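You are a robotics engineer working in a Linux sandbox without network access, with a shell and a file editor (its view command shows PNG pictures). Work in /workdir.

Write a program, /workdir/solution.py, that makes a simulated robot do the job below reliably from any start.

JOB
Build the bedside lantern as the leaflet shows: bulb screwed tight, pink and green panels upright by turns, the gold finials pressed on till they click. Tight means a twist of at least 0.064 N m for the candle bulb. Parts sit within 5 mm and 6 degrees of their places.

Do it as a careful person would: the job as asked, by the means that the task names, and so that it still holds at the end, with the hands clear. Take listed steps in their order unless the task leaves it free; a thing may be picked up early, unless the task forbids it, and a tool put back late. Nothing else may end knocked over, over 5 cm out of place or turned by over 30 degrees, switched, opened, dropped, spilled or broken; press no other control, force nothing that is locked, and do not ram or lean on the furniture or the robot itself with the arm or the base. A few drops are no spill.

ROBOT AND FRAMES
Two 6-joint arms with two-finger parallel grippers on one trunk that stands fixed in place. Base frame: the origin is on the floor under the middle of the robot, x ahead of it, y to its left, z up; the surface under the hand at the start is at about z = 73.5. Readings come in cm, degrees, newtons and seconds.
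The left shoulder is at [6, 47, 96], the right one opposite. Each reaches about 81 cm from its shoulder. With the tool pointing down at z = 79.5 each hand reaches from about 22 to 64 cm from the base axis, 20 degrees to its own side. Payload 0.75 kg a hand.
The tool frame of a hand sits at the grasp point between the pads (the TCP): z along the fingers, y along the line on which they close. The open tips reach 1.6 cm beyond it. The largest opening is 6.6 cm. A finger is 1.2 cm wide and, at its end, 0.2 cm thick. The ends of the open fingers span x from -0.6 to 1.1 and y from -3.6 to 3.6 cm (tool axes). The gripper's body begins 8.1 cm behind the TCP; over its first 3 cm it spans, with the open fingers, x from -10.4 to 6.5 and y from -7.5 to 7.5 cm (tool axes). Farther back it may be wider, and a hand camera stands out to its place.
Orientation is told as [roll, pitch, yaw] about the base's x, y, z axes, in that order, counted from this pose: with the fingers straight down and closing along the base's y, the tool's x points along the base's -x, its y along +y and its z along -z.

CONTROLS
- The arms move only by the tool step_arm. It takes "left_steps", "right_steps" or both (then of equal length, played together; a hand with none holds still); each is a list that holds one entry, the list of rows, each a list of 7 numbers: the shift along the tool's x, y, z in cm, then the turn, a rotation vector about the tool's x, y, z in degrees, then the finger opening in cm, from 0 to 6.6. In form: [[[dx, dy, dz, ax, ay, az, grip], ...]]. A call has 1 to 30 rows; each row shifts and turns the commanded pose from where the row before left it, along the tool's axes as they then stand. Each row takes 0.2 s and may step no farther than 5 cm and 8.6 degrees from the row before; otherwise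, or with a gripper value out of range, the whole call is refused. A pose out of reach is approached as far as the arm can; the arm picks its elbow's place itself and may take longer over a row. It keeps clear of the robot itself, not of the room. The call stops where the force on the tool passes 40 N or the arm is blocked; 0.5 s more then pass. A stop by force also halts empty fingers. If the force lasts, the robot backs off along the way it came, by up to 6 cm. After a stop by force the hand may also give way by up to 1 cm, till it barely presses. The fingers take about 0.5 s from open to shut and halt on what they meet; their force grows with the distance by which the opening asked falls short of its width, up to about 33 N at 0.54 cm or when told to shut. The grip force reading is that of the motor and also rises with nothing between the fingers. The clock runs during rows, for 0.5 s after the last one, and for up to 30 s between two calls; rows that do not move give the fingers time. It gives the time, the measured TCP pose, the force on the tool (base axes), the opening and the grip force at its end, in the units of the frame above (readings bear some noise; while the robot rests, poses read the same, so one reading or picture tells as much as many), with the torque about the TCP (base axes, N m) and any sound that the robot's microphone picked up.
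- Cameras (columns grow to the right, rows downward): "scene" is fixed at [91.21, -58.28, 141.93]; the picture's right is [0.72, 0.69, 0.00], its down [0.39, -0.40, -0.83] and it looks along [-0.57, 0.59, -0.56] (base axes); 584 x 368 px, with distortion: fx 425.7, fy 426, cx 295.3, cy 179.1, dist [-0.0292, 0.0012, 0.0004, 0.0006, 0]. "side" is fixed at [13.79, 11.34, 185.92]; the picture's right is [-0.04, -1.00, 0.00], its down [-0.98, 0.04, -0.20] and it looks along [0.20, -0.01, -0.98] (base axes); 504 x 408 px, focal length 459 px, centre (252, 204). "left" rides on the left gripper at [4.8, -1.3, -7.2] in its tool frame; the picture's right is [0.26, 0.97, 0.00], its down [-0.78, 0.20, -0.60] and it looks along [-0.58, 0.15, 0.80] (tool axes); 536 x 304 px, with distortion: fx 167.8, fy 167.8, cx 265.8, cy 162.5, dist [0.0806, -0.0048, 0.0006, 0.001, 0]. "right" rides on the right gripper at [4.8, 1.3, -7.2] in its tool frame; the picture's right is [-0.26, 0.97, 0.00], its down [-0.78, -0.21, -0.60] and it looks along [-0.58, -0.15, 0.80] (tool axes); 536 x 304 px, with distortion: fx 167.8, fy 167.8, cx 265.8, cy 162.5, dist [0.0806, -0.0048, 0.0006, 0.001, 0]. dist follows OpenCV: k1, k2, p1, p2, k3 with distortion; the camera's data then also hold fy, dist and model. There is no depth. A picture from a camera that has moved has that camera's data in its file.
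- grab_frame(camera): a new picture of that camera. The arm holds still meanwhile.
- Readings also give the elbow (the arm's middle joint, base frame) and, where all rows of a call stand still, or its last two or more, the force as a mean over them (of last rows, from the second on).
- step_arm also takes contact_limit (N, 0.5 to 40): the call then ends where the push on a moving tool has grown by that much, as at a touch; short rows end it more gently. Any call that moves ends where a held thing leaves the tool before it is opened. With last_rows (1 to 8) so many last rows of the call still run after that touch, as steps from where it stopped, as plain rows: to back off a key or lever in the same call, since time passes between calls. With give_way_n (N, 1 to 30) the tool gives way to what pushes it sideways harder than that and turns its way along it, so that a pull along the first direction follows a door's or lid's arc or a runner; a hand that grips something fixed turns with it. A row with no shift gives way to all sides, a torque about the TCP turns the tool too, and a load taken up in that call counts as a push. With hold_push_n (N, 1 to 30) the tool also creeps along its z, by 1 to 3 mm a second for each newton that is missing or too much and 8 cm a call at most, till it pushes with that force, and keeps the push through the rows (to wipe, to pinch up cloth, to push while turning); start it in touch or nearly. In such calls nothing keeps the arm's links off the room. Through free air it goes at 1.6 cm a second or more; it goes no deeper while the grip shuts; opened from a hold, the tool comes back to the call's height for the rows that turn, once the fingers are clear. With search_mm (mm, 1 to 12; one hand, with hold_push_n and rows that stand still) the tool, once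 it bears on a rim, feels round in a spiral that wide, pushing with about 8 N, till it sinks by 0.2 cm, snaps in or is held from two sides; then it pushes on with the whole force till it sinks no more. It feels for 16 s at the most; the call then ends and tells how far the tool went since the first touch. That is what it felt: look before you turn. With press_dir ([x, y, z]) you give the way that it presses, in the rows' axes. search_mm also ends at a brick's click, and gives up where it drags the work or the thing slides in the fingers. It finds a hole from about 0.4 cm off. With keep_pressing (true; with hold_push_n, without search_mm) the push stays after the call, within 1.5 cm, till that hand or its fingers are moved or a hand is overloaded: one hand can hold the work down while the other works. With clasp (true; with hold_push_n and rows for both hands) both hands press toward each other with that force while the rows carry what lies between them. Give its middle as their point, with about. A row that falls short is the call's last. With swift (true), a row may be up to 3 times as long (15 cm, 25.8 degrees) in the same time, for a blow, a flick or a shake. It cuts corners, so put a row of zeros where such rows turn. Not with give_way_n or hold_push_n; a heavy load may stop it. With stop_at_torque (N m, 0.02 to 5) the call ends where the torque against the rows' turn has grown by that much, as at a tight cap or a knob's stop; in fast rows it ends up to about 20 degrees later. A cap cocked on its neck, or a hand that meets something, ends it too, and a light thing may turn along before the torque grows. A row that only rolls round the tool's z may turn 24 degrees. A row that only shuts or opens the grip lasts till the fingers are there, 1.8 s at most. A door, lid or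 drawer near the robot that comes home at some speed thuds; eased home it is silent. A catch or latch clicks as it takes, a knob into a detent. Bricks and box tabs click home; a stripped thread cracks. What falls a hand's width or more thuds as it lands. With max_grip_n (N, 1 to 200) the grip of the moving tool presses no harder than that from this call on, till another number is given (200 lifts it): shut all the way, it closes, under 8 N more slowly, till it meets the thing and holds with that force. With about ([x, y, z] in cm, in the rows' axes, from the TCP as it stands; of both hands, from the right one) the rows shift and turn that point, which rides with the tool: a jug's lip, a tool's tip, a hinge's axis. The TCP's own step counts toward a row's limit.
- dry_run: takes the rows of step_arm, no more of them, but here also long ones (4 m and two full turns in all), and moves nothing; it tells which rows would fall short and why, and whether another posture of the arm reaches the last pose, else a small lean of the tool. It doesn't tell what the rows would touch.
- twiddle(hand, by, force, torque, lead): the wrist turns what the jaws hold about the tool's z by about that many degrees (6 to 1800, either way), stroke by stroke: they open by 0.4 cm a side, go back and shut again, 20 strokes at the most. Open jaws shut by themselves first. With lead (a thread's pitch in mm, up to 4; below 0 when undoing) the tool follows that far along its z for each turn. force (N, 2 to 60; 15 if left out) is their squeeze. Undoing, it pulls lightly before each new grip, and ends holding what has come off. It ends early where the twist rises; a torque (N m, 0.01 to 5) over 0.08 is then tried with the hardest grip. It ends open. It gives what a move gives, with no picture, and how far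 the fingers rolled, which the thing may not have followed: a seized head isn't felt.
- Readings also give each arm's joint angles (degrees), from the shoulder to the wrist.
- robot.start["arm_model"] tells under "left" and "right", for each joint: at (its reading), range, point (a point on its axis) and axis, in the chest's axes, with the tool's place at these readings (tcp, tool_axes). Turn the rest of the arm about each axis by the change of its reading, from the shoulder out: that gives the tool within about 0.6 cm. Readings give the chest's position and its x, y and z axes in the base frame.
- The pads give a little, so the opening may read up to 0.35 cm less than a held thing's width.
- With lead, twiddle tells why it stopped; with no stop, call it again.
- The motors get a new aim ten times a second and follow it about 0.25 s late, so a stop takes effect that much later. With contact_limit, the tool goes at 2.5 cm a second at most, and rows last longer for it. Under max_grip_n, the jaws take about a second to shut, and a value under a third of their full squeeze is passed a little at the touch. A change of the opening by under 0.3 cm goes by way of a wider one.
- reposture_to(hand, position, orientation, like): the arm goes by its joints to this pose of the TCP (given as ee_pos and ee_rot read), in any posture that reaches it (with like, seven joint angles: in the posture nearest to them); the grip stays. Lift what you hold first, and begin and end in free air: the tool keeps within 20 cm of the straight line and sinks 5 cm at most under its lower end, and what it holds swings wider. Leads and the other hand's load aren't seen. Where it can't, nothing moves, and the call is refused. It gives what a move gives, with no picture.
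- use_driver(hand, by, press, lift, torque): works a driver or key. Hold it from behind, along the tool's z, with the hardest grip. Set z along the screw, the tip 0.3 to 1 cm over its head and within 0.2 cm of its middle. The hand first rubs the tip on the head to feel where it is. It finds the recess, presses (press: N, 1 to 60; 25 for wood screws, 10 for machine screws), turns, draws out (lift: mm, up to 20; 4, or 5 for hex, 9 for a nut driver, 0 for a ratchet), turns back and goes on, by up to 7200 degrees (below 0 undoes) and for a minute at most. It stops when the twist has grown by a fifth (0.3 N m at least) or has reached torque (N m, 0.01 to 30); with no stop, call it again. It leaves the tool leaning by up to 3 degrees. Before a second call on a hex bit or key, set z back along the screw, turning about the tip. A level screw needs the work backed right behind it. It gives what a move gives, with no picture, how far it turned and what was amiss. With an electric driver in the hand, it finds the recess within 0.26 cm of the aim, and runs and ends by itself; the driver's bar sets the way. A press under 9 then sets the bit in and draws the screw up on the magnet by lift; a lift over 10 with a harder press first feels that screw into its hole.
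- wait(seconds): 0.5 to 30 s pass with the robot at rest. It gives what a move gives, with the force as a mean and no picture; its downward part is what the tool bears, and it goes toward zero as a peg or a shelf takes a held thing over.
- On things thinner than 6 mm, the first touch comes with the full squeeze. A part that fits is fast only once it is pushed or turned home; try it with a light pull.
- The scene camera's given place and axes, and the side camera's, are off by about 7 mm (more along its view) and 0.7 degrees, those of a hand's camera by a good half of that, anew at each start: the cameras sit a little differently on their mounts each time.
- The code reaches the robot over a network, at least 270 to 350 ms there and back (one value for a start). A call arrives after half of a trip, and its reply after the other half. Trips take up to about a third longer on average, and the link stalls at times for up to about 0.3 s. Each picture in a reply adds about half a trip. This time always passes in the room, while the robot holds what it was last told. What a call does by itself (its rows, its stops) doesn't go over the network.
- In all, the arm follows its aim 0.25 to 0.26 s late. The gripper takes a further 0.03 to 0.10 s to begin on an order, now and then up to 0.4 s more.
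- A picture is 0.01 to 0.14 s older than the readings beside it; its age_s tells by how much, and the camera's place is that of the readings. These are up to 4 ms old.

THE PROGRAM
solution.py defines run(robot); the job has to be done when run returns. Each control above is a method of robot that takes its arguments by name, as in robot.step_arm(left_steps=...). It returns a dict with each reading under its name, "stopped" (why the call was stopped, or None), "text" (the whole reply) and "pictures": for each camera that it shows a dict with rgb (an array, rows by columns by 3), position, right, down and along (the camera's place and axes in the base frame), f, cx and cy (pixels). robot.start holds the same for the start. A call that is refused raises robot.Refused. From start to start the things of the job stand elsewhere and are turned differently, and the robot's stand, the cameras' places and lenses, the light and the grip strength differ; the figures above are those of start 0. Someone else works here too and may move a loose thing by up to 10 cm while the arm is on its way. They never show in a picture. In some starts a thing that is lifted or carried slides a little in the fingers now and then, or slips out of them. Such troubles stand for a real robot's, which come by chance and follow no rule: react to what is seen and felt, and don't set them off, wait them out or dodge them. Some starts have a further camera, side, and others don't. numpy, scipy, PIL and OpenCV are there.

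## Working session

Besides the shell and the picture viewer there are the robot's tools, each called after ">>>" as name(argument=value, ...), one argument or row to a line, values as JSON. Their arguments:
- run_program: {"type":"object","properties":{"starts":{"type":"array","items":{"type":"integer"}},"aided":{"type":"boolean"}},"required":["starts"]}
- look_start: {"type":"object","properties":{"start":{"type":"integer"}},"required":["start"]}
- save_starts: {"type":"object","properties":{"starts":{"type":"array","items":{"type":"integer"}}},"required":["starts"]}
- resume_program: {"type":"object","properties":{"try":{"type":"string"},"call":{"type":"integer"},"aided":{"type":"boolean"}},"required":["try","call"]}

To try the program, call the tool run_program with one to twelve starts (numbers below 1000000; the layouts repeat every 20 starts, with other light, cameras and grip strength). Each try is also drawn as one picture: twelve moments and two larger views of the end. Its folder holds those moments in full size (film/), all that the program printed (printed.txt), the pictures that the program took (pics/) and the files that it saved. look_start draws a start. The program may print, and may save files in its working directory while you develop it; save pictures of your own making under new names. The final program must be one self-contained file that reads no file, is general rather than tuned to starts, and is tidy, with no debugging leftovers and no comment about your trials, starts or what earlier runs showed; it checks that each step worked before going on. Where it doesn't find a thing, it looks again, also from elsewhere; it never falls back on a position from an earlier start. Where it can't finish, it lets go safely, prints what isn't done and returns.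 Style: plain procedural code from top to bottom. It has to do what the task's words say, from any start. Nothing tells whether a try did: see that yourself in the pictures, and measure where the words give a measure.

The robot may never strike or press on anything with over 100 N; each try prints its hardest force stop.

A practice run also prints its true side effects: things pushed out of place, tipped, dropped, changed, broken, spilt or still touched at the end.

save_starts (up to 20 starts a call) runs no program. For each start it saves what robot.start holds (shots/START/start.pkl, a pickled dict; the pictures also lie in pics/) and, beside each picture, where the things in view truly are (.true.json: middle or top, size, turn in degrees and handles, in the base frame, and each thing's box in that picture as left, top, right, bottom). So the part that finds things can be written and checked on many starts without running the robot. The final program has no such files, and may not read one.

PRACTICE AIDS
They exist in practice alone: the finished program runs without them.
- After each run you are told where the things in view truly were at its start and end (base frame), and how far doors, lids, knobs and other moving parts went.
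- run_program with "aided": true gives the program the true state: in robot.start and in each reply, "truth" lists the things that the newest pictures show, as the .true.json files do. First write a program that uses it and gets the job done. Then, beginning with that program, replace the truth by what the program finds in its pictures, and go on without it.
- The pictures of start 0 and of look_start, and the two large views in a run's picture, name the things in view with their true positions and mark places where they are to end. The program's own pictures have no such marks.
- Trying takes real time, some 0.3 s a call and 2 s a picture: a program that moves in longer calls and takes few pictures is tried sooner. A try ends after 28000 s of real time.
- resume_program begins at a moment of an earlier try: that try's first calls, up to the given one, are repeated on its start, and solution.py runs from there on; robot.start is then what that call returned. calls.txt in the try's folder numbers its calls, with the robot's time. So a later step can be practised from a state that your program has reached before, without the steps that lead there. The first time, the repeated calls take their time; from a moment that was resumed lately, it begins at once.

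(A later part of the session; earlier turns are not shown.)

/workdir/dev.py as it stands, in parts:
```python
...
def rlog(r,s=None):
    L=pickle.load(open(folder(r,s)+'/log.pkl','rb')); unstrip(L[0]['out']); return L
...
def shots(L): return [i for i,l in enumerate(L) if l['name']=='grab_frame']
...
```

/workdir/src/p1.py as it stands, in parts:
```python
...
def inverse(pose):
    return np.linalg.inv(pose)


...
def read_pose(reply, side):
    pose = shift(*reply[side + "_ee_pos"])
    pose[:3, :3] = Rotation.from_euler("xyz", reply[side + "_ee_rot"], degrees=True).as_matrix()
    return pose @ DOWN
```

View /workdir/v/a.png

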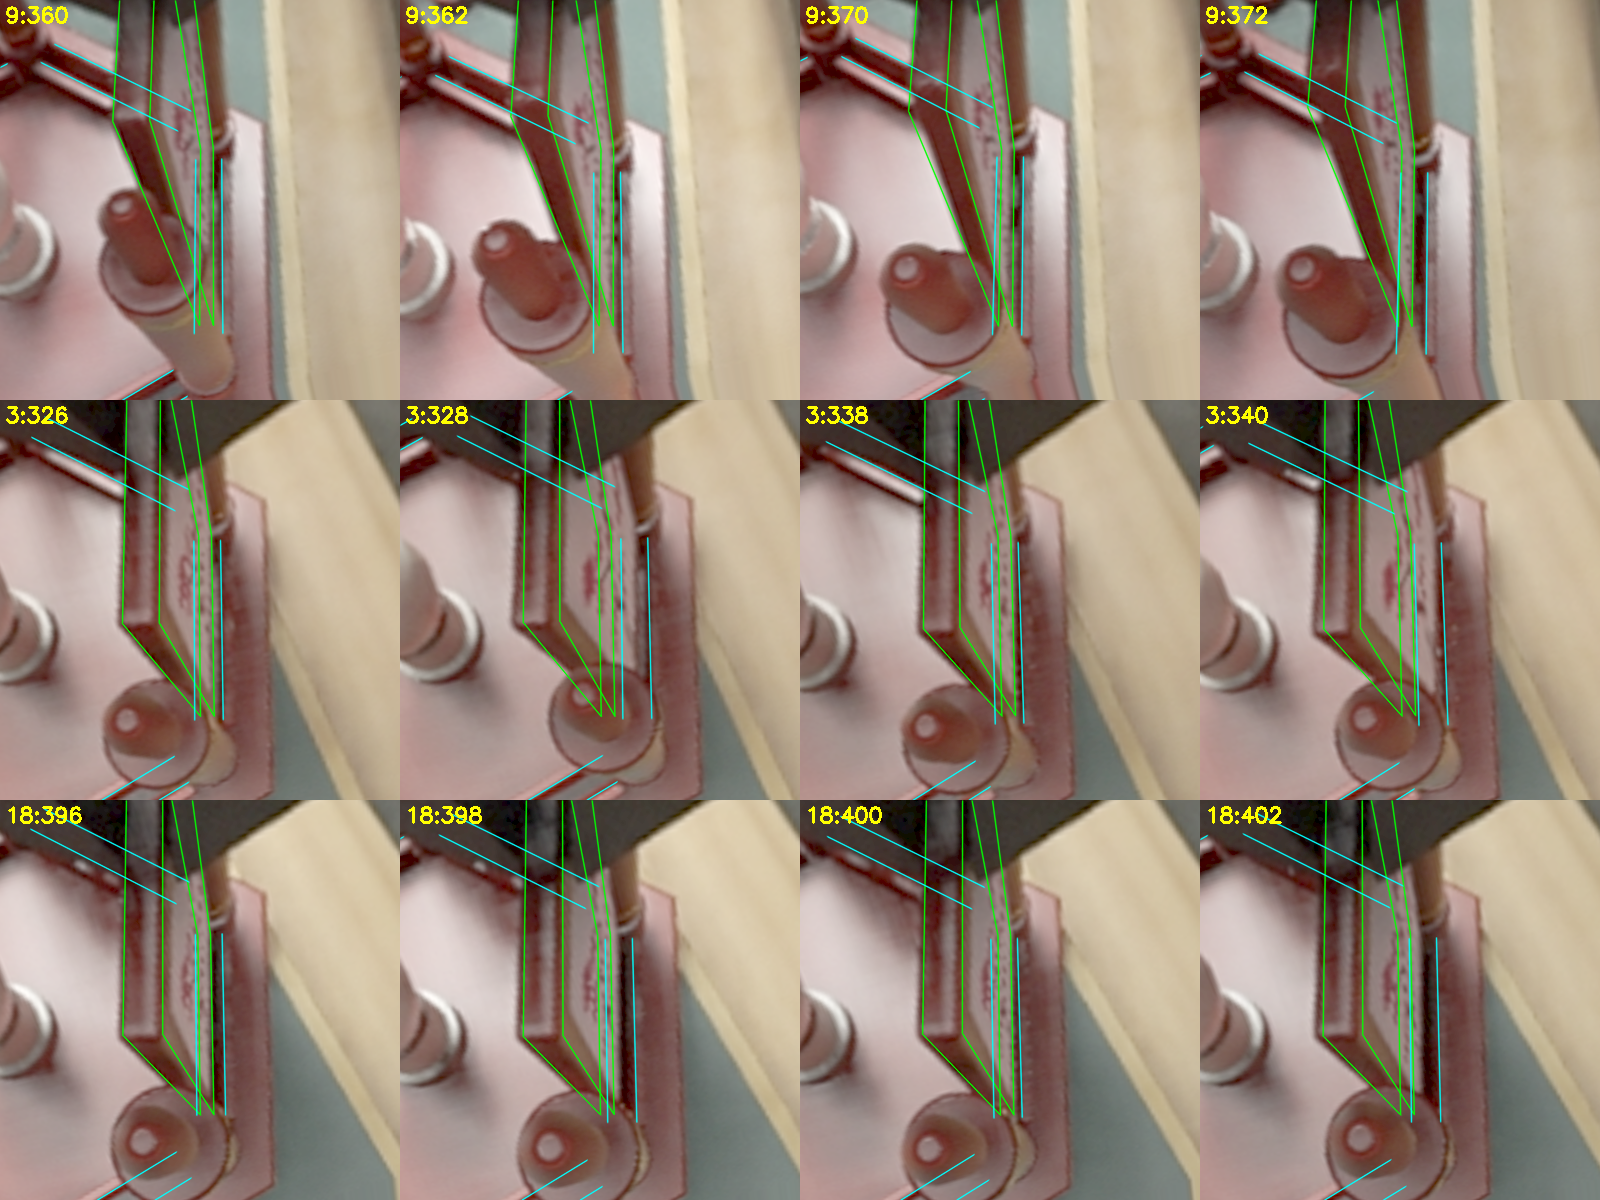

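```bash
cd /workdir && python - <<'E'
from dev import *
for s in (3,7,9,13,16,18):
    L=rlog(11,s); cur=None; out=[]; mv=[]
    for i in shots(L):
        if 'snaps' not in L[i]: continue
        cam,S=list(L[i]['snaps'].items())[0]; n=S['arms'][cam]['held']
        if n!=cur:
            if out: print(s,cur,' '.join(out[:9]))
            out=[]; cur=n
            if n: mv.append((inverse(read_pose(L[i-4]['out'],cam))@read_pose(L[i-2]['out'],cam))[:3,3])
        if n and 'post' in n: out.append('%.0f'%(100*S['match'].get(n,(0,0))[1])+'/%.2f'%S['arms'][cam]['opening'])
    print('  hand shift while shutting',np.mean(mv,0),np.std(mv,0))
E
```

```text
3 post 1 65/1.34 53/1.34 72/1.34 67/1.34 70/1.34 52/1.34
3 post 2 66/1.34 53/1.34 66/1.34 70/1.34 72/1.34 69/1.34 71/1.34 59/1.34
3 post 3 72/1.33 59/1.37 62/1.37 74/1.37 64/1.36 59/1.36
3 post 4 88/1.34 82/1.34 70/1.34 73/1.34 66/1.34 67/1.34
3 post 4 73/1.37 81/1.37 65/1.37 72/1.37 84/1.37 72/1.37
3 post 5 87/1.33 70/1.33 93/1.33 84/1.33 78/1.33 89/1.33 82/1.33 83/1.33
3 post 6 90/1.34 77/1.34 80/1.34 79/1.34 74/1.34 71/1.34Traceback (most recent call last):
  File "<stdin>", line 10, in <module>
  File "/workdir/src/p1.py", line 104, in read_pose
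    pose = shift(*reply[side + "_ee_pos"])
                  ~~~~~^^^^^^^^^^^^^^^^^^
KeyError: 'right_ee_pos'
```

```bash
cd /workdir && ls && wc -l src/*.py && cat mk.sh
```

```text
D.pkl
ba.py
dev.py
e1.py
e2.py
ex2.py
ex3.py
fake.py
fg.py
fg2.py
fr.py
g1.pkl
g1.py
geo.py
head0.py
kin.py
mk.sh
mod.py
o1.txt
o2.txt
ov.py
par.pkl
pics
rec.py
runs
shots
solution.py
src
src_v1
start0
t.py
t1.pkl
t1.py
t10.py
t11.py
t12.py
t13.py
t14.py
t15.py
t16.py
t17.py
t18.py
t19.py
t2.py
t3.py
t4.py
t5.py
t6.py
t7.py
t8.py
t9.py
util.py
v
  108 src/p1.py
   99 src/p2.py
  281 src/p3.py
  177 src/p4.py
  260 src/p5.py
  295 src/p6.py
  212 src/p7.py
 1432 total
#!/bin/bash
# dev build: ./mk.sh [exp.py|-] [run start call]   (with run/start/call: embeds that checkpoint for resume_program)
cd /workdir; X=$1; [ "$X" = "-" ] && X=; cat src/p[0-9].py $X rec.py > solution.py
[ -n "$2" ] && python - >> solution.py <<P
import pickle,base64,glob
cp=pickle.load(open(glob.glob('runs/%03d_start$3*'%int('$2'))[0]+'/cp.pkl','rb'))
print('RESUME = (%d, %r)'%($4,base64.b64encode(cp[$4])))
P
python -c "import ast;ast.parse(open('solution.py').read())"
```

```bash
cd /workdir && cat src/p1.py src/p2.py
```

```text
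"""Builds the bedside lantern: bulb, posts, pink panels, green panels, crown, finials.

Lengths are in cm and poses are 4 x 4 matrices in the robot's base frame.  One Kalman filter
holds the poses of all things and the errors of the arms and cameras; every picture corrects it
by matching the outlines of solid models to the colour edges that it shows.
"""
import itertools

import cv2
import numpy as np
from scipy.spatial import ConvexHull, KDTree
from scipy.spatial.transform import Rotation

# ---------------------------------------------------------------- poses

X, Y, Z = np.eye(3)
DEG = np.pi / 180


def shift(x=0.0, y=0.0, z=0.0):
    pose = np.eye(4)
    pose[:3, 3] = x, y, z
    return pose


def turn(vector):
    """Pose that turns by a rotation vector given in radians."""
    pose = np.eye(4)
    pose[:3, :3] = cv2.Rodrigues(np.asarray(vector, float))[0]
    return pose


def spin(degrees):
    return turn(Z * degrees * DEG)


def pitch(degrees):
    return turn(Y * degrees * DEG)


def inverse(pose):
    return np.linalg.inv(pose)


def apply(pose, points):
    return np.asarray(points, float) @ pose[:3, :3].T + pose[:3, 3]


def rotation_of(pose):
    return Rotation.from_matrix(pose[:3, :3]).as_rotvec()


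def heading(vector):
    return np.arctan2(vector[1], vector[0]) / DEG


def length(vectors):
    return np.linalg.norm(vectors, axis=-1)


def unit(vectors):
    return vectors / (length(vectors)[..., None] + 1e-12)


# ---------------------------------------------------------------- arms

SIDES = ("left", "right")
SIGN = {"left": -1, "right": 1}
SHOULDER = {"left": np.array([6.0, 47, 96]), "right": np.array([6.0, -47, 96])}
LINKS = np.array([[0, 0, 0], [5.955, 0, 30], [0, 0, 30], [0, 0, 0], [0, 0, 0], [0, 0, 20]])
LINK_MASS = np.array([0, 0.8, 0.7, 0, 0, 0.9])
DOWN = np.diag([-1.0, 1, -1, 1])


def chain(side, angles):
    """Tool pose at these joint angles, each joint's twist, and the weight that turns each joint."""
    pose, axes, points = shift(*SHOULDER[side]), [], []
    for angle, axis, link in zip(angles, [Z * SIGN[side], Y, Y, Z * SIGN[side], Y, Z * SIGN[side]], LINKS):
        axes.append(pose[:3, :3] @ axis)
        points.append(pose[:3, 3])
        pose = pose @ turn(axis * angle) @ shift(*link)
    axes, points = np.array(axes), np.array(points)
    middles = (points + np.vstack([points[1:], pose[:3, 3]])) / 2
    levers = np.array([LINK_MASS[k:] @ (middles[k:] - points[k]) for k in range(6)])
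    load = (np.cross(levers, -Z) * axes).sum(1) / 100
    return pose, np.hstack([np.cross(points, axes), axes]).T, load


def joints_for(side, pose):
    """Joint angles that put the tool at this pose, elbow up."""
    upper, fore, bend = length(LINKS[1]), LINKS[2, 2], np.arctan2(LINKS[1, 0], LINKS[1, 2])
    wrist = apply(pose, -LINKS[5]) - SHOULDER[side]
    reach = length(wrist)
    rise = np.arccos(np.clip((upper ** 2 + reach ** 2 - fore ** 2) / (2 * upper * reach), -1, 1))
    elbow = np.arccos(np.clip((reach ** 2 - upper ** 2 - fore ** 2) / (2 * upper * fore), -1, 1)) + bend
    waist, lift = heading(wrist) * DEG, np.arccos(wrist[2] / reach) - rise - bend
    rest = (turn(Z * waist) @ turn(Y * (lift + elbow))).T @ pose
    roll, twist = np.arctan2(rest[1, 2], rest[0, 2]), np.arctan2(rest[2, 1], -rest[2, 0])
    sign = SIGN[side]
    return np.array([sign * waist, lift, elbow, sign * roll, np.arccos(np.clip(rest[2, 2], -1, 1)), sign * twist])


def read_pose(reply, side):
    pose = shift(*reply[side + "_ee_pos"])
    pose[:3, :3] = Rotation.from_euler("xyz", reply[side + "_ee_rot"], degrees=True).as_matrix()
    return pose @ DOWN


# ---------------------------------------------------------------- shapes

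COLOURS = {"red": (115, 25, 22), "teal": (85, 100, 93), "wood": (175, 135, 80), "cream": (195, 170, 110),
           "gold": (115, 85, 20), "white": (140, 135, 127), "pink": (150, 110, 108), "green": (120, 125, 75),
           "steel": (80, 88, 82), "black": (12, 12, 11), "other": (110, 105, 95)}
COLOUR_INDEX = {name: k for k, name in enumerate(COLOURS)}
CHROMA = np.array([[1, -1, 0], [0, 1, -1], [0.12, 0.12, 0.12]], np.float32)
PALETTE = np.array(list(COLOURS.values()), np.float32) @ CHROMA.T

PANELS = ("pink", "green")
MAT_TOP, TABLE_TOP = 74.4, 74.15
MAT_HALF = np.array([15.1, 42.6])
RING = 8.0
CORNERS = [spin(60 * k) @ shift(RING) for k in range(6)]
SLOTS = [spin(60 * k + 30) @ shift(RING * np.cos(30 * DEG)) @ spin(90) for k in range(6)]


def solid(colour, points, traced=True):
    """A convex piece: its faces, and samples of its edges with the normals of the two faces at each."""
    hull = ConvexHull(points)
    samples = []
    for face, (corners, neighbours) in enumerate(zip(hull.simplices, hull.neighbors)):
        for k, other in enumerate(neighbours):
            normals = hull.equations[[face, other], :3]
            if face < other and normals[0] @ normals[1] < 0.99999:
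                start, end = points[np.delete(corners, k)]
                count = int(length(end - start) / 0.6) + 1
                step = (end - start) / count
                along = start + (np.arange(count)[:, None] + 0.5) * step
                samples.append(np.hstack([along, np.tile([*step, *normals.ravel()], (count, 1))]))
    return {"colour": COLOUR_INDEX[colour], "faces": np.unique(hull.equations.round(6), axis=0),
            "edges": np.vstack(samples) if traced else np.zeros((0, 12)), "points": points,
            "cloud": np.vstack([points, np.vstack(samples)[:, :3]])}


def lathe(colour, profile, at=np.eye(4), sides=20, traced=True):
    angles = np.arange(sides) * 2 * np.pi / sides
    points = [[radius * np.cos(a), radius * np.sin(a), z] for radius, z in profile for a in angles]
    return solid(colour, apply(at, points), traced)


def block(colour, half_x, half_y, low, high, at=np.eye(4), traced=True):
    corners = list(itertools.product((-half_x, half_x), (-half_y, half_y), (low, high)))
    return solid(colour, apply(at, corners), traced)


def finger(sign):
    """A finger, with its pad in the plane y = 0."""
    tip = np.array([[0.682, 0.06, 1.835], [-0.262, 0.002, 1.667], [1.441, 1.781, -2], [-1.591, 0.373, -2],
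                    [1.441, 0.373, -2], [-0.8, 1.781, -2]])
    root = np.array([[x, y, z] for x in (-1.8, 1.7) for y, z in ((0.5, -2), (1.8, -2), (2.7, -3), (3.4, -6), (0.5, -6))])
    return [solid("black", tip * [1, sign, 1]), solid("black", root * [1, sign, 1], False)]


def panel(colour):
    return [block("red", 2.93, 0.21, 0, 13.5),
            *[block(colour, 2.5, 0.005, 1.2, 12.9, shift(0, y)) for y in (-0.21, 0.21)]]


def shape(solids):
    points = np.vstack([piece["points"] for piece in solids])
    cloud = np.vstack([piece["cloud"] for piece in solids])
    cloud = cloud[np.unique((cloud / 0.5).round(), axis=0, return_index=True)[1]]
    return {"solids": solids, "edges": np.vstack([piece["edges"] for piece in solids]),
            "piece": np.concatenate([np.full(len(piece["edges"]), k) for k, piece in enumerate(solids)]),
            "points": points, "cloud": cloud, "low": points.min(0), "high": points.max(0)}


SHAPES = {kind: shape(solids) for kind, solids in {
    "mat": [block("teal", *MAT_HALF, -0.01, 0), block("cream", *(MAT_HALF + 1), -0.3, -0.01, traced=False),
            block("wood", *(MAT_HALF + [3, 15]), -2, -0.3, traced=False)],
    "base": [lathe("red", [(10.33, 0), (10.33, 1.86), (10.17, 2)], sides=6),
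             lathe("white", [(1.34, 2), (1.34, 5.4)]), lathe("white", [(1.61, 2), (1.61, 3.3)]),
             *[lathe("red", [(0.92, 2), (0.92, 3.97)], corner) for corner in CORNERS],
             *[block("red", 3.1, 0.8, 2, 3.4, slot) for slot in SLOTS]],
    "crown": [*[lathe("red", [(1.08, 0.6), (1.08, 1.08)], corner) for corner in CORNERS],
              *[block("red", 3.6, 0.64, 0.85, 0.92, slot) for slot in SLOTS],
              *[block("red", 7.5, 0.33, 0.68, 0.78, spin(60 * k)) for k in range(3)],
              lathe("red", [(1.2, 0), (1.2, 1.1)]), lathe("red", [(0.8, 1), (0.8, 3)]),
              lathe("red", [(1.19, 3.1), (1.19, 3.3), (0.5, 3.97)])],
    "post": [lathe("red", [(0.42, 0), (0.42, 2)]), lathe("red", [(0.7, 1.96), (0.7, 13.76)]),
             lathe("red", [(0.32, 13.5), (0.32, 15.63), (0.08, 16.06)]),
             lathe("gold", [(0.73, 2.7), (0.73, 3.05)]), lathe("gold", [(0.73, 12.65), (0.73, 13.03)])],
    "cup": [lathe("wood", [(1.06, 0), (1.06, 1.6)])],
    "pink": panel("pink"),
    "green": panel("green"),
    "stand": [block("wood", 2.47, 0.86, 0, 1.32)],
    "finial": [lathe("gold", [(0.81, 0), (0.81, 1.3)]), lathe("gold", [(0.89, 1.28), (0.66, 1.72), (0.08, 2.3)])],
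    "bulb": [lathe("steel", [(0.62, 0), (0.62, 2.2)]),
             lathe("white", [(0.97, 2.2), (1.77, 4.2), (1.77, 5.8), (0.81, 8.2), (0.1, 8.85)])],
    "ring": [lathe("wood", [(1.45, 0), (1.45, 1.4)])],
    "hand": [block("black", 2.6, 7.5, -12, -8.1), block("black", 3.2, 3.2, -24, -12),
             block("black", 2.2, 2.8, -11, -7, shift(4.4)), block("black", 4.2, 2.6, -16, -9, shift(-6.3))],
    "forearm": [block("black", 3, 3, -30, 2)],
    "finger-": finger(-1),
    "finger+": finger(1),
}.items()}
```

```bash
cd /workdir && cat src/p3.py
```

```text
# ---------------------------------------------------------------- what is known

STATE_SIZE = 6 * 56
PLAY = np.array([0.06, 0.06, 0.06, 0.1, 0.1, 0.1])     # degrees of error that come and go in each joint
FADE = 10                                              # degrees of travel over which they change
known = {}      # the filter: "mean" and "cov" of the corrections to all poses
things = {}     # name -> kind, parent, pose in the parent, and place in the filter
arms = {}       # side -> joint readings, commanded pose, opening and what the hand holds


def declare(name, spread, kind=None, parent=None, pose=np.eye(4), pivot=None):
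    """Enters a thing into the filter, or enters it anew.

    The spread tells how unsure its pose is, along and about the parent's axes: 3 x cm, 3 x degrees."""
    taken = {thing["slot"].start for other, thing in things.items() if other != name}
    first = min(set(range(0, STATE_SIZE, 6)) - taken)
    slot, pivot = slice(first, first + 6), pose[:3, 3] if pivot is None else pivot
    things[name] = {"kind": kind, "parent": parent, "pivot": pivot, "pose": shift(*-pivot) @ pose, "slot": slot}
    known["mean"][slot] = known["cov"][slot] = known["cov"][:, slot] = 0
    loosen(name, spread)


def loosen(name, spread):
    slot = things[name]["slot"]
    known["cov"][slot, slot] += np.diag(spread) ** 2


def joint_errors(side, load):
    offset, flex, play = (known["mean"][things[f"{side} {what}"]["slot"]] for what in ("offset", "flex", "play"))
    return (offset + flex * load + play) * DEG


def locate(name):
    """True pose of a thing or hand, and how its twist follows from the filter's state."""
    if name is None:
        return np.eye(4), np.zeros((6, STATE_SIZE))
    if name in SIDES:
        angles = arms[name]["angles"]
        load = chain(name, angles)[2]
        pose, twists, _ = chain(name, angles + joint_errors(name, load))
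        jacobian = np.zeros((6, STATE_SIZE))
        for what, gain in (("offset", 1), ("flex", load), ("play", 1)):
            jacobian[:, things[f"{name} {what}"]["slot"]] = twists * gain * DEG
        return pose, jacobian
    thing = things[name]
    pose, jacobian = locate(thing["parent"])
    change = known["mean"][thing["slot"]]
    pose = pose @ shift(*thing["pivot"] + change[:3])
    axes = pose[:3, :3]
    jacobian[:, thing["slot"]] = np.block([[axes, np.cross(pose[:3, 3], axes.T).T * DEG], [0 * axes, axes * DEG]])
    return pose @ turn(change[3:] * DEG) @ thing["pose"], jacobian


def pose_of(name):
    return locate(name)[0]


def present(name):
    """Whether it is known where a thing is."""
    return name is None or name in SIDES or (name in things and present(things[name]["parent"]))


def bodies():
    return [name for name, thing in things.items() if thing["kind"] and present(name)]


def family(name):
    """A thing and all that rests on it."""
    return [name] + [member for other in things if things[other]["parent"] == name for member in family(other)]


def carrier(name):
    """The hand that a thing rides on, if any."""
    parent = things[name]["parent"]
    return parent if parent in SIDES or parent is None else carrier(parent)


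# ---------------------------------------------------------------- pictures

def camera_pose(picture):
    pose = shift(*picture["position"])
    pose[:3, :3] = np.transpose([picture["right"], picture["down"], picture["along"]])
    return pose


def project(picture, eye, points):
    """Pixels of these points, and which of them lie in the picture."""
    local = apply(inverse(eye), points)
    depth = np.maximum(local[..., 2], 1e-3)
    x, y = np.clip(local[..., 0] / depth, -2.2, 2.2), np.clip(local[..., 1] / depth, -2.2, 2.2)
    k1, k2, p1, p2, _ = picture["dist"] if picture.get("dist") is not None else np.zeros(5)
    r2 = x * x + y * y
    gain = 1 + k1 * r2 + k2 * r2 * r2
    u = picture["f"] * (x * gain + 2 * p1 * x * y + p2 * (r2 + 2 * x * x)) + picture["cx"]
    v = picture.get("fy", picture["f"]) * (y * gain + p1 * (r2 + 2 * y * y) + 2 * p2 * x * y) + picture["cy"]
    height, width = picture["rgb"].shape[:2]
    inside = (local[..., 2] > 1) & (u > 2) & (u < width - 3) & (v > 2) & (v < height - 3)
    return np.stack([u, v], -1).astype(np.float32), inside


def sample(image, pixels):
    return cv2.remap(image, pixels[..., 0], pixels[..., 1], cv2.INTER_CUBIC, borderMode=cv2.BORDER_REPLICATE)


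def ramp(value, low, high):
    return np.clip((value - low) / (high - low), 0, 1)


def likeness(chroma, colour):
    """How surely each pixel has this colour."""
    warm, yellow, light = np.moveaxis(chroma, -1, 0)
    total = light / CHROMA[2, 0] + 30
    warm, yellow = warm / total, yellow / total
    if colour == "teal":
        return ramp(warm, -0.005, -0.025) * ramp(yellow, 0.1, 0.07)
    if colour == "red":
        return ramp(warm - 1.2 * yellow, 0.015, 0.05)
    if colour == "pink":
        return ramp(warm - 1.2 * yellow, 0.015, 0.05) * ramp(warm, 0.26, 0.18)
    if colour == "green":
        return ramp(yellow, 0.06, 0.09) * ramp(warm, 0.035, 0.015)
    if colour == "white":
        return ramp(abs(warm), 0.04, 0.02) * ramp(yellow, 0.07, 0.045) * ramp(total, 300, 420)
    if colour == "wood":
        return ramp(yellow, 0.08, 0.11) * ramp(warm, 0.05, 0.08) * ramp(warm, 0.25, 0.2)
    return ramp(yellow - 0.5 * warm, 0.09, 0.14) * ramp(warm, -0.02, 0.02)


def cast(origin, targets, poses):
    """For rays from origin through targets: where each first meets a body (1 at the target), and its colour."""
    nearest = np.full(len(targets), np.inf)
    colour = np.full(len(targets), COLOUR_INDEX["other"])
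    for name, pose in poses.items():
        model = SHAPES[things[name]["kind"]]
        start = apply(inverse(pose), origin)
        rays = (targets - origin) @ pose[:3, :3] + 1e-12
        ends = (model["low"] - start) / rays, (model["high"] - start) / rays
        close = np.flatnonzero(np.minimum(*ends).max(1) <= np.maximum(*ends).min(1))
        for piece in model["solids"] if len(close) else ():
            slope = rays[close] @ piece["faces"][:, :3].T + 1e-12
            reach = -(piece["faces"] @ [*start, 1]) / slope
            enter, leave = np.where(slope < 0, reach, -np.inf).max(1), np.where(slope > 0, reach, np.inf).min(1)
            hit = (enter < leave) & (enter > 0) & (enter < nearest[close])
            nearest[close[hit]], colour[close[hit]] = enter[hit], piece["colour"]
    return nearest, colour


def outlines(picture, eye, names):
    """Samples of the outlines that the named bodies should show, with the colour step across each."""
    poses = {name: pose_of(name) for name in bodies()}
    origin, columns = eye[:3, 3], []
    for k, name in enumerate(names):
        model, pose = SHAPES[things[name]["kind"]], poses[name]
        point, step, first, second = np.split(model["edges"], 4, axis=1)
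        ray = point - apply(inverse(pose), origin)
        rim = (ray * first).sum(1) * (ray * second).sum(1) < 0
        rim[rim] = project(picture, eye, apply(pose, point[rim]))[1]
        across = np.cross(step[rim], unit(ray[rim]))
        normal = unit(across * np.sign((across * (first + second)[rim]).sum(1))[:, None])
        colour = np.array([piece["colour"] for piece in model["solids"]])[model["piece"][rim]]
        columns.append((np.full(rim.sum(), k), point[rim], normal, length(across), colour,
                        apply(pose, point[rim]), normal @ pose[:3, :3].T))
    owner, point, normal, span, colour, world, outward = (np.concatenate(column) for column in zip(*columns))
    pixel = 0.01 / (length(project(picture, eye, world + 0.01 * outward)[0] - project(picture, eye, world)[0]) + 1e-6)
    probes = world + np.array([-0.8, 0.8, -2.4, 2.4])[:, None, None] * outward * pixel[:, None]
    depth, seen = (result.reshape(4, -1) for result in cast(origin, probes.reshape(-1, 3), poses))
    behind = (depth - 1) * length(world - origin)
    step = PALETTE[seen[0]] - PALETTE[seen[1]]
    keep = (seen[0] == colour) & (behind[0] > -1.5) & (behind[1] > -0.6) & (length(step) > 22)
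    weight = np.minimum(span / pixel, 4) / 4 * np.where((seen[0] == seen[2]) & (seen[1] == seen[3]), 1, 0.25)
    edges = {"owner": owner, "point": point, "normal": normal, "pixel": pixel, "weight": weight,
             "step": step / (length(step)[:, None] ** 2 + 1e-6), "inner": seen[0], "outer": seen[1]}
    return {key: value[keep] for key, value in edges.items()}


def place_edges(edges, names, camera):
    """The samples as they now lie, and how a change of the state would shift each across its outline."""
    eye, eye_jacobian = locate(camera)
    poses, jacobians = (np.array(column) for column in zip(*map(locate, names)))
    poses = poses[edges["owner"]]
    world = np.einsum("nij,nj->ni", poses[:, :3, :3], edges["point"]) + poses[:, :3, 3]
    outward = np.einsum("nij,nj->ni", poses[:, :3, :3], edges["normal"])
    levers = np.hstack([outward, np.cross(world, outward)]) / edges["pixel"][:, None]
    rows = np.zeros((len(world), STATE_SIZE))
    for k, jacobian in enumerate(jacobians):
        rows[edges["owner"] == k] = levers[edges["owner"] == k] @ (jacobian - eye_jacobian)
    return eye, world, outward * edges["pixel"][:, None], rows


def seek_edges(picture, eye, world, outward, edges, radius):
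    """How many pixels outward of each sample its colour step lies, and whether there is one."""
    offsets = np.linspace(-1, 1, 33) * radius[:, None]
    half = np.maximum(0.8, radius / 12)[:, None]
    inner, outer = (sample(picture["chroma"], project(picture, eye, world[:, None] + at[..., None] * outward[:, None])[0])
                    for at in (offsets - half, offsets + half))
    response = np.einsum("nsc,nc->ns", inner - outer, edges["step"])
    peaks = np.zeros_like(response)
    peaks[:, 1:-1] = response[:, 1:-1] * (response[:, 1:-1] >= np.maximum(response[:, :-2], response[:, 2:]))
    peaks /= 0.25 + np.maximum(inner[..., 2], outer[..., 2]) / 48
    best = np.argmax(np.minimum(peaks, 0.3 + 0.2 * peaks) * np.exp(-0.7 * np.linspace(-1, 1, 33) ** 2), 1)
    offset, peak = offsets[np.arange(len(world)), best], peaks[np.arange(len(world)), best]
    inside = sample(picture["chroma"], project(picture, eye, (world + (offset[:, None] - 3) * outward)[None])[0])[0]
    return offset, (peak > 0.1) & ((edges["inner"] != COLOUR_INDEX["teal"]) | (likeness(inside, "teal") > 0.3))


def correct(picture, camera, names):
    """Corrects the filter by a picture, seeking the outlines widely at first and then ever more narrowly."""
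    prior, cov = known["mean"].copy(), known["cov"]
    drift = np.inf
    for scale in (2.5, 1.6, 1.0, 0.6, 0.35, 0.2, 0, 0, 0):
        if drift > 1.5:
            edges, drift = outlines(picture, pose_of(camera), names), 0
        if len(edges["owner"]) == 0:
            return {}
        eye, world, outward, rows = place_edges(edges, names, camera)
        used = np.flatnonzero(abs(rows).sum(0) * np.diag(cov) > 0)
        rows, gain = rows[:, used], cov[:, used]
        radius = np.clip(scale * np.sqrt(abs((rows @ gain[used]) * rows).sum(1)), 2.5, 36)
        offset, found = seek_edges(picture, eye, world, outward, edges, radius)
        target, miss = offset + rows @ (known["mean"] - prior)[used], offset
        for softness in (0.6, 0.35, 0.25):
            weight = found * edges["weight"] / ((softness * radius) ** 2 + miss ** 2) / 2
            information = rows.T @ (rows * weight[:, None])
            mix = gain @ np.linalg.inv(np.eye(len(used)) + information @ gain[used])
            change = mix @ (rows.T @ (weight * target))
            miss = target - rows @ change[used]
        known["mean"] = prior + change
        moved = np.percentile(abs(miss - offset), 99)
        drift += moved
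        if radius.max() == 2.5 and moved < 0.25:
            break
    cov = cov - mix @ information @ gain.T
    known["cov"] = (cov + cov.T) / 2
    good = edges["weight"] * found * (abs(miss) < 1.2)
    due, met = (np.bincount(edges["owner"], amount, len(names)) for amount in (edges["weight"], good))
    return {name: (due[k], met[k] / due[k]) for k, name in enumerate(names) if due[k] > 0}


def prepare(picture, camera):
    """Adds the colour differences to a picture."""
    rgb = cv2.GaussianBlur(picture["rgb"].astype(np.float32), (0, 0), 0.5)
    return {**picture, "camera": camera, "chroma": rgb @ CHROMA.T}


def take_readings(reply):
    for side in SIDES:
        arm = arms[side]
        arm["read"] = read_pose(reply, side)
        arm["opening"] = reply[side + "_opening"]
        arm["force"] = np.array(reply[side + "_contact_force"])
        set_angles(side, joints_for(side, arm["read"]))
        for sign, mark in ((-1, "-"), (1, "+")):
            things[f"{side} finger{mark}"]["pivot"] = Y * sign * arm["opening"] / 2


def set_angles(side, angles):
    """Takes new joint readings; the play that was measured in the joints fades as they move."""
    arm, slot = arms[side], things[side + " play"]["slot"]
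    kept = np.exp(-abs(angles - arm.get("angles", angles)).max() / (FADE * DEG))
    arm["angles"] = angles
    known["mean"][slot] *= kept
    known["cov"][slot] *= kept
    known["cov"][:, slot] *= kept
    loosen(side + " play", PLAY * np.sqrt(1 - kept ** 2))


def set_up(start):
    things.clear()
    known.update(mean=np.zeros(STATE_SIZE), cov=np.zeros((STATE_SIZE, STATE_SIZE)), clicks=0, busy="right", done=set(), faint=[])
    for side in SIDES:
        mount = inverse(read_pose(start, side)) @ camera_pose(start["pictures"][side])
        arms[side] = {"mount": mount, "held": None, "grip": 6.6, "way": np.ones(6), "trim": np.zeros((2, 6)), "aim": None}
        declare(side + " offset", [0.6, 0.6, 0.8, 2, 2, 3])
        declare(side + " flex", [0, 0.2, 0.2, 0.5, 0.5, 0])
        declare(side + " play", PLAY)
        declare(side + " camera", [0.35, 0.35, 0.6, 0.4, 0.4, 0.4], parent=side, pose=mount)
        for mark in "-+":
            declare(f"{side} finger{mark}", [0, 0.02, 0, 0, 0, 0], "finger" + mark, side)
    take_readings(start)
```

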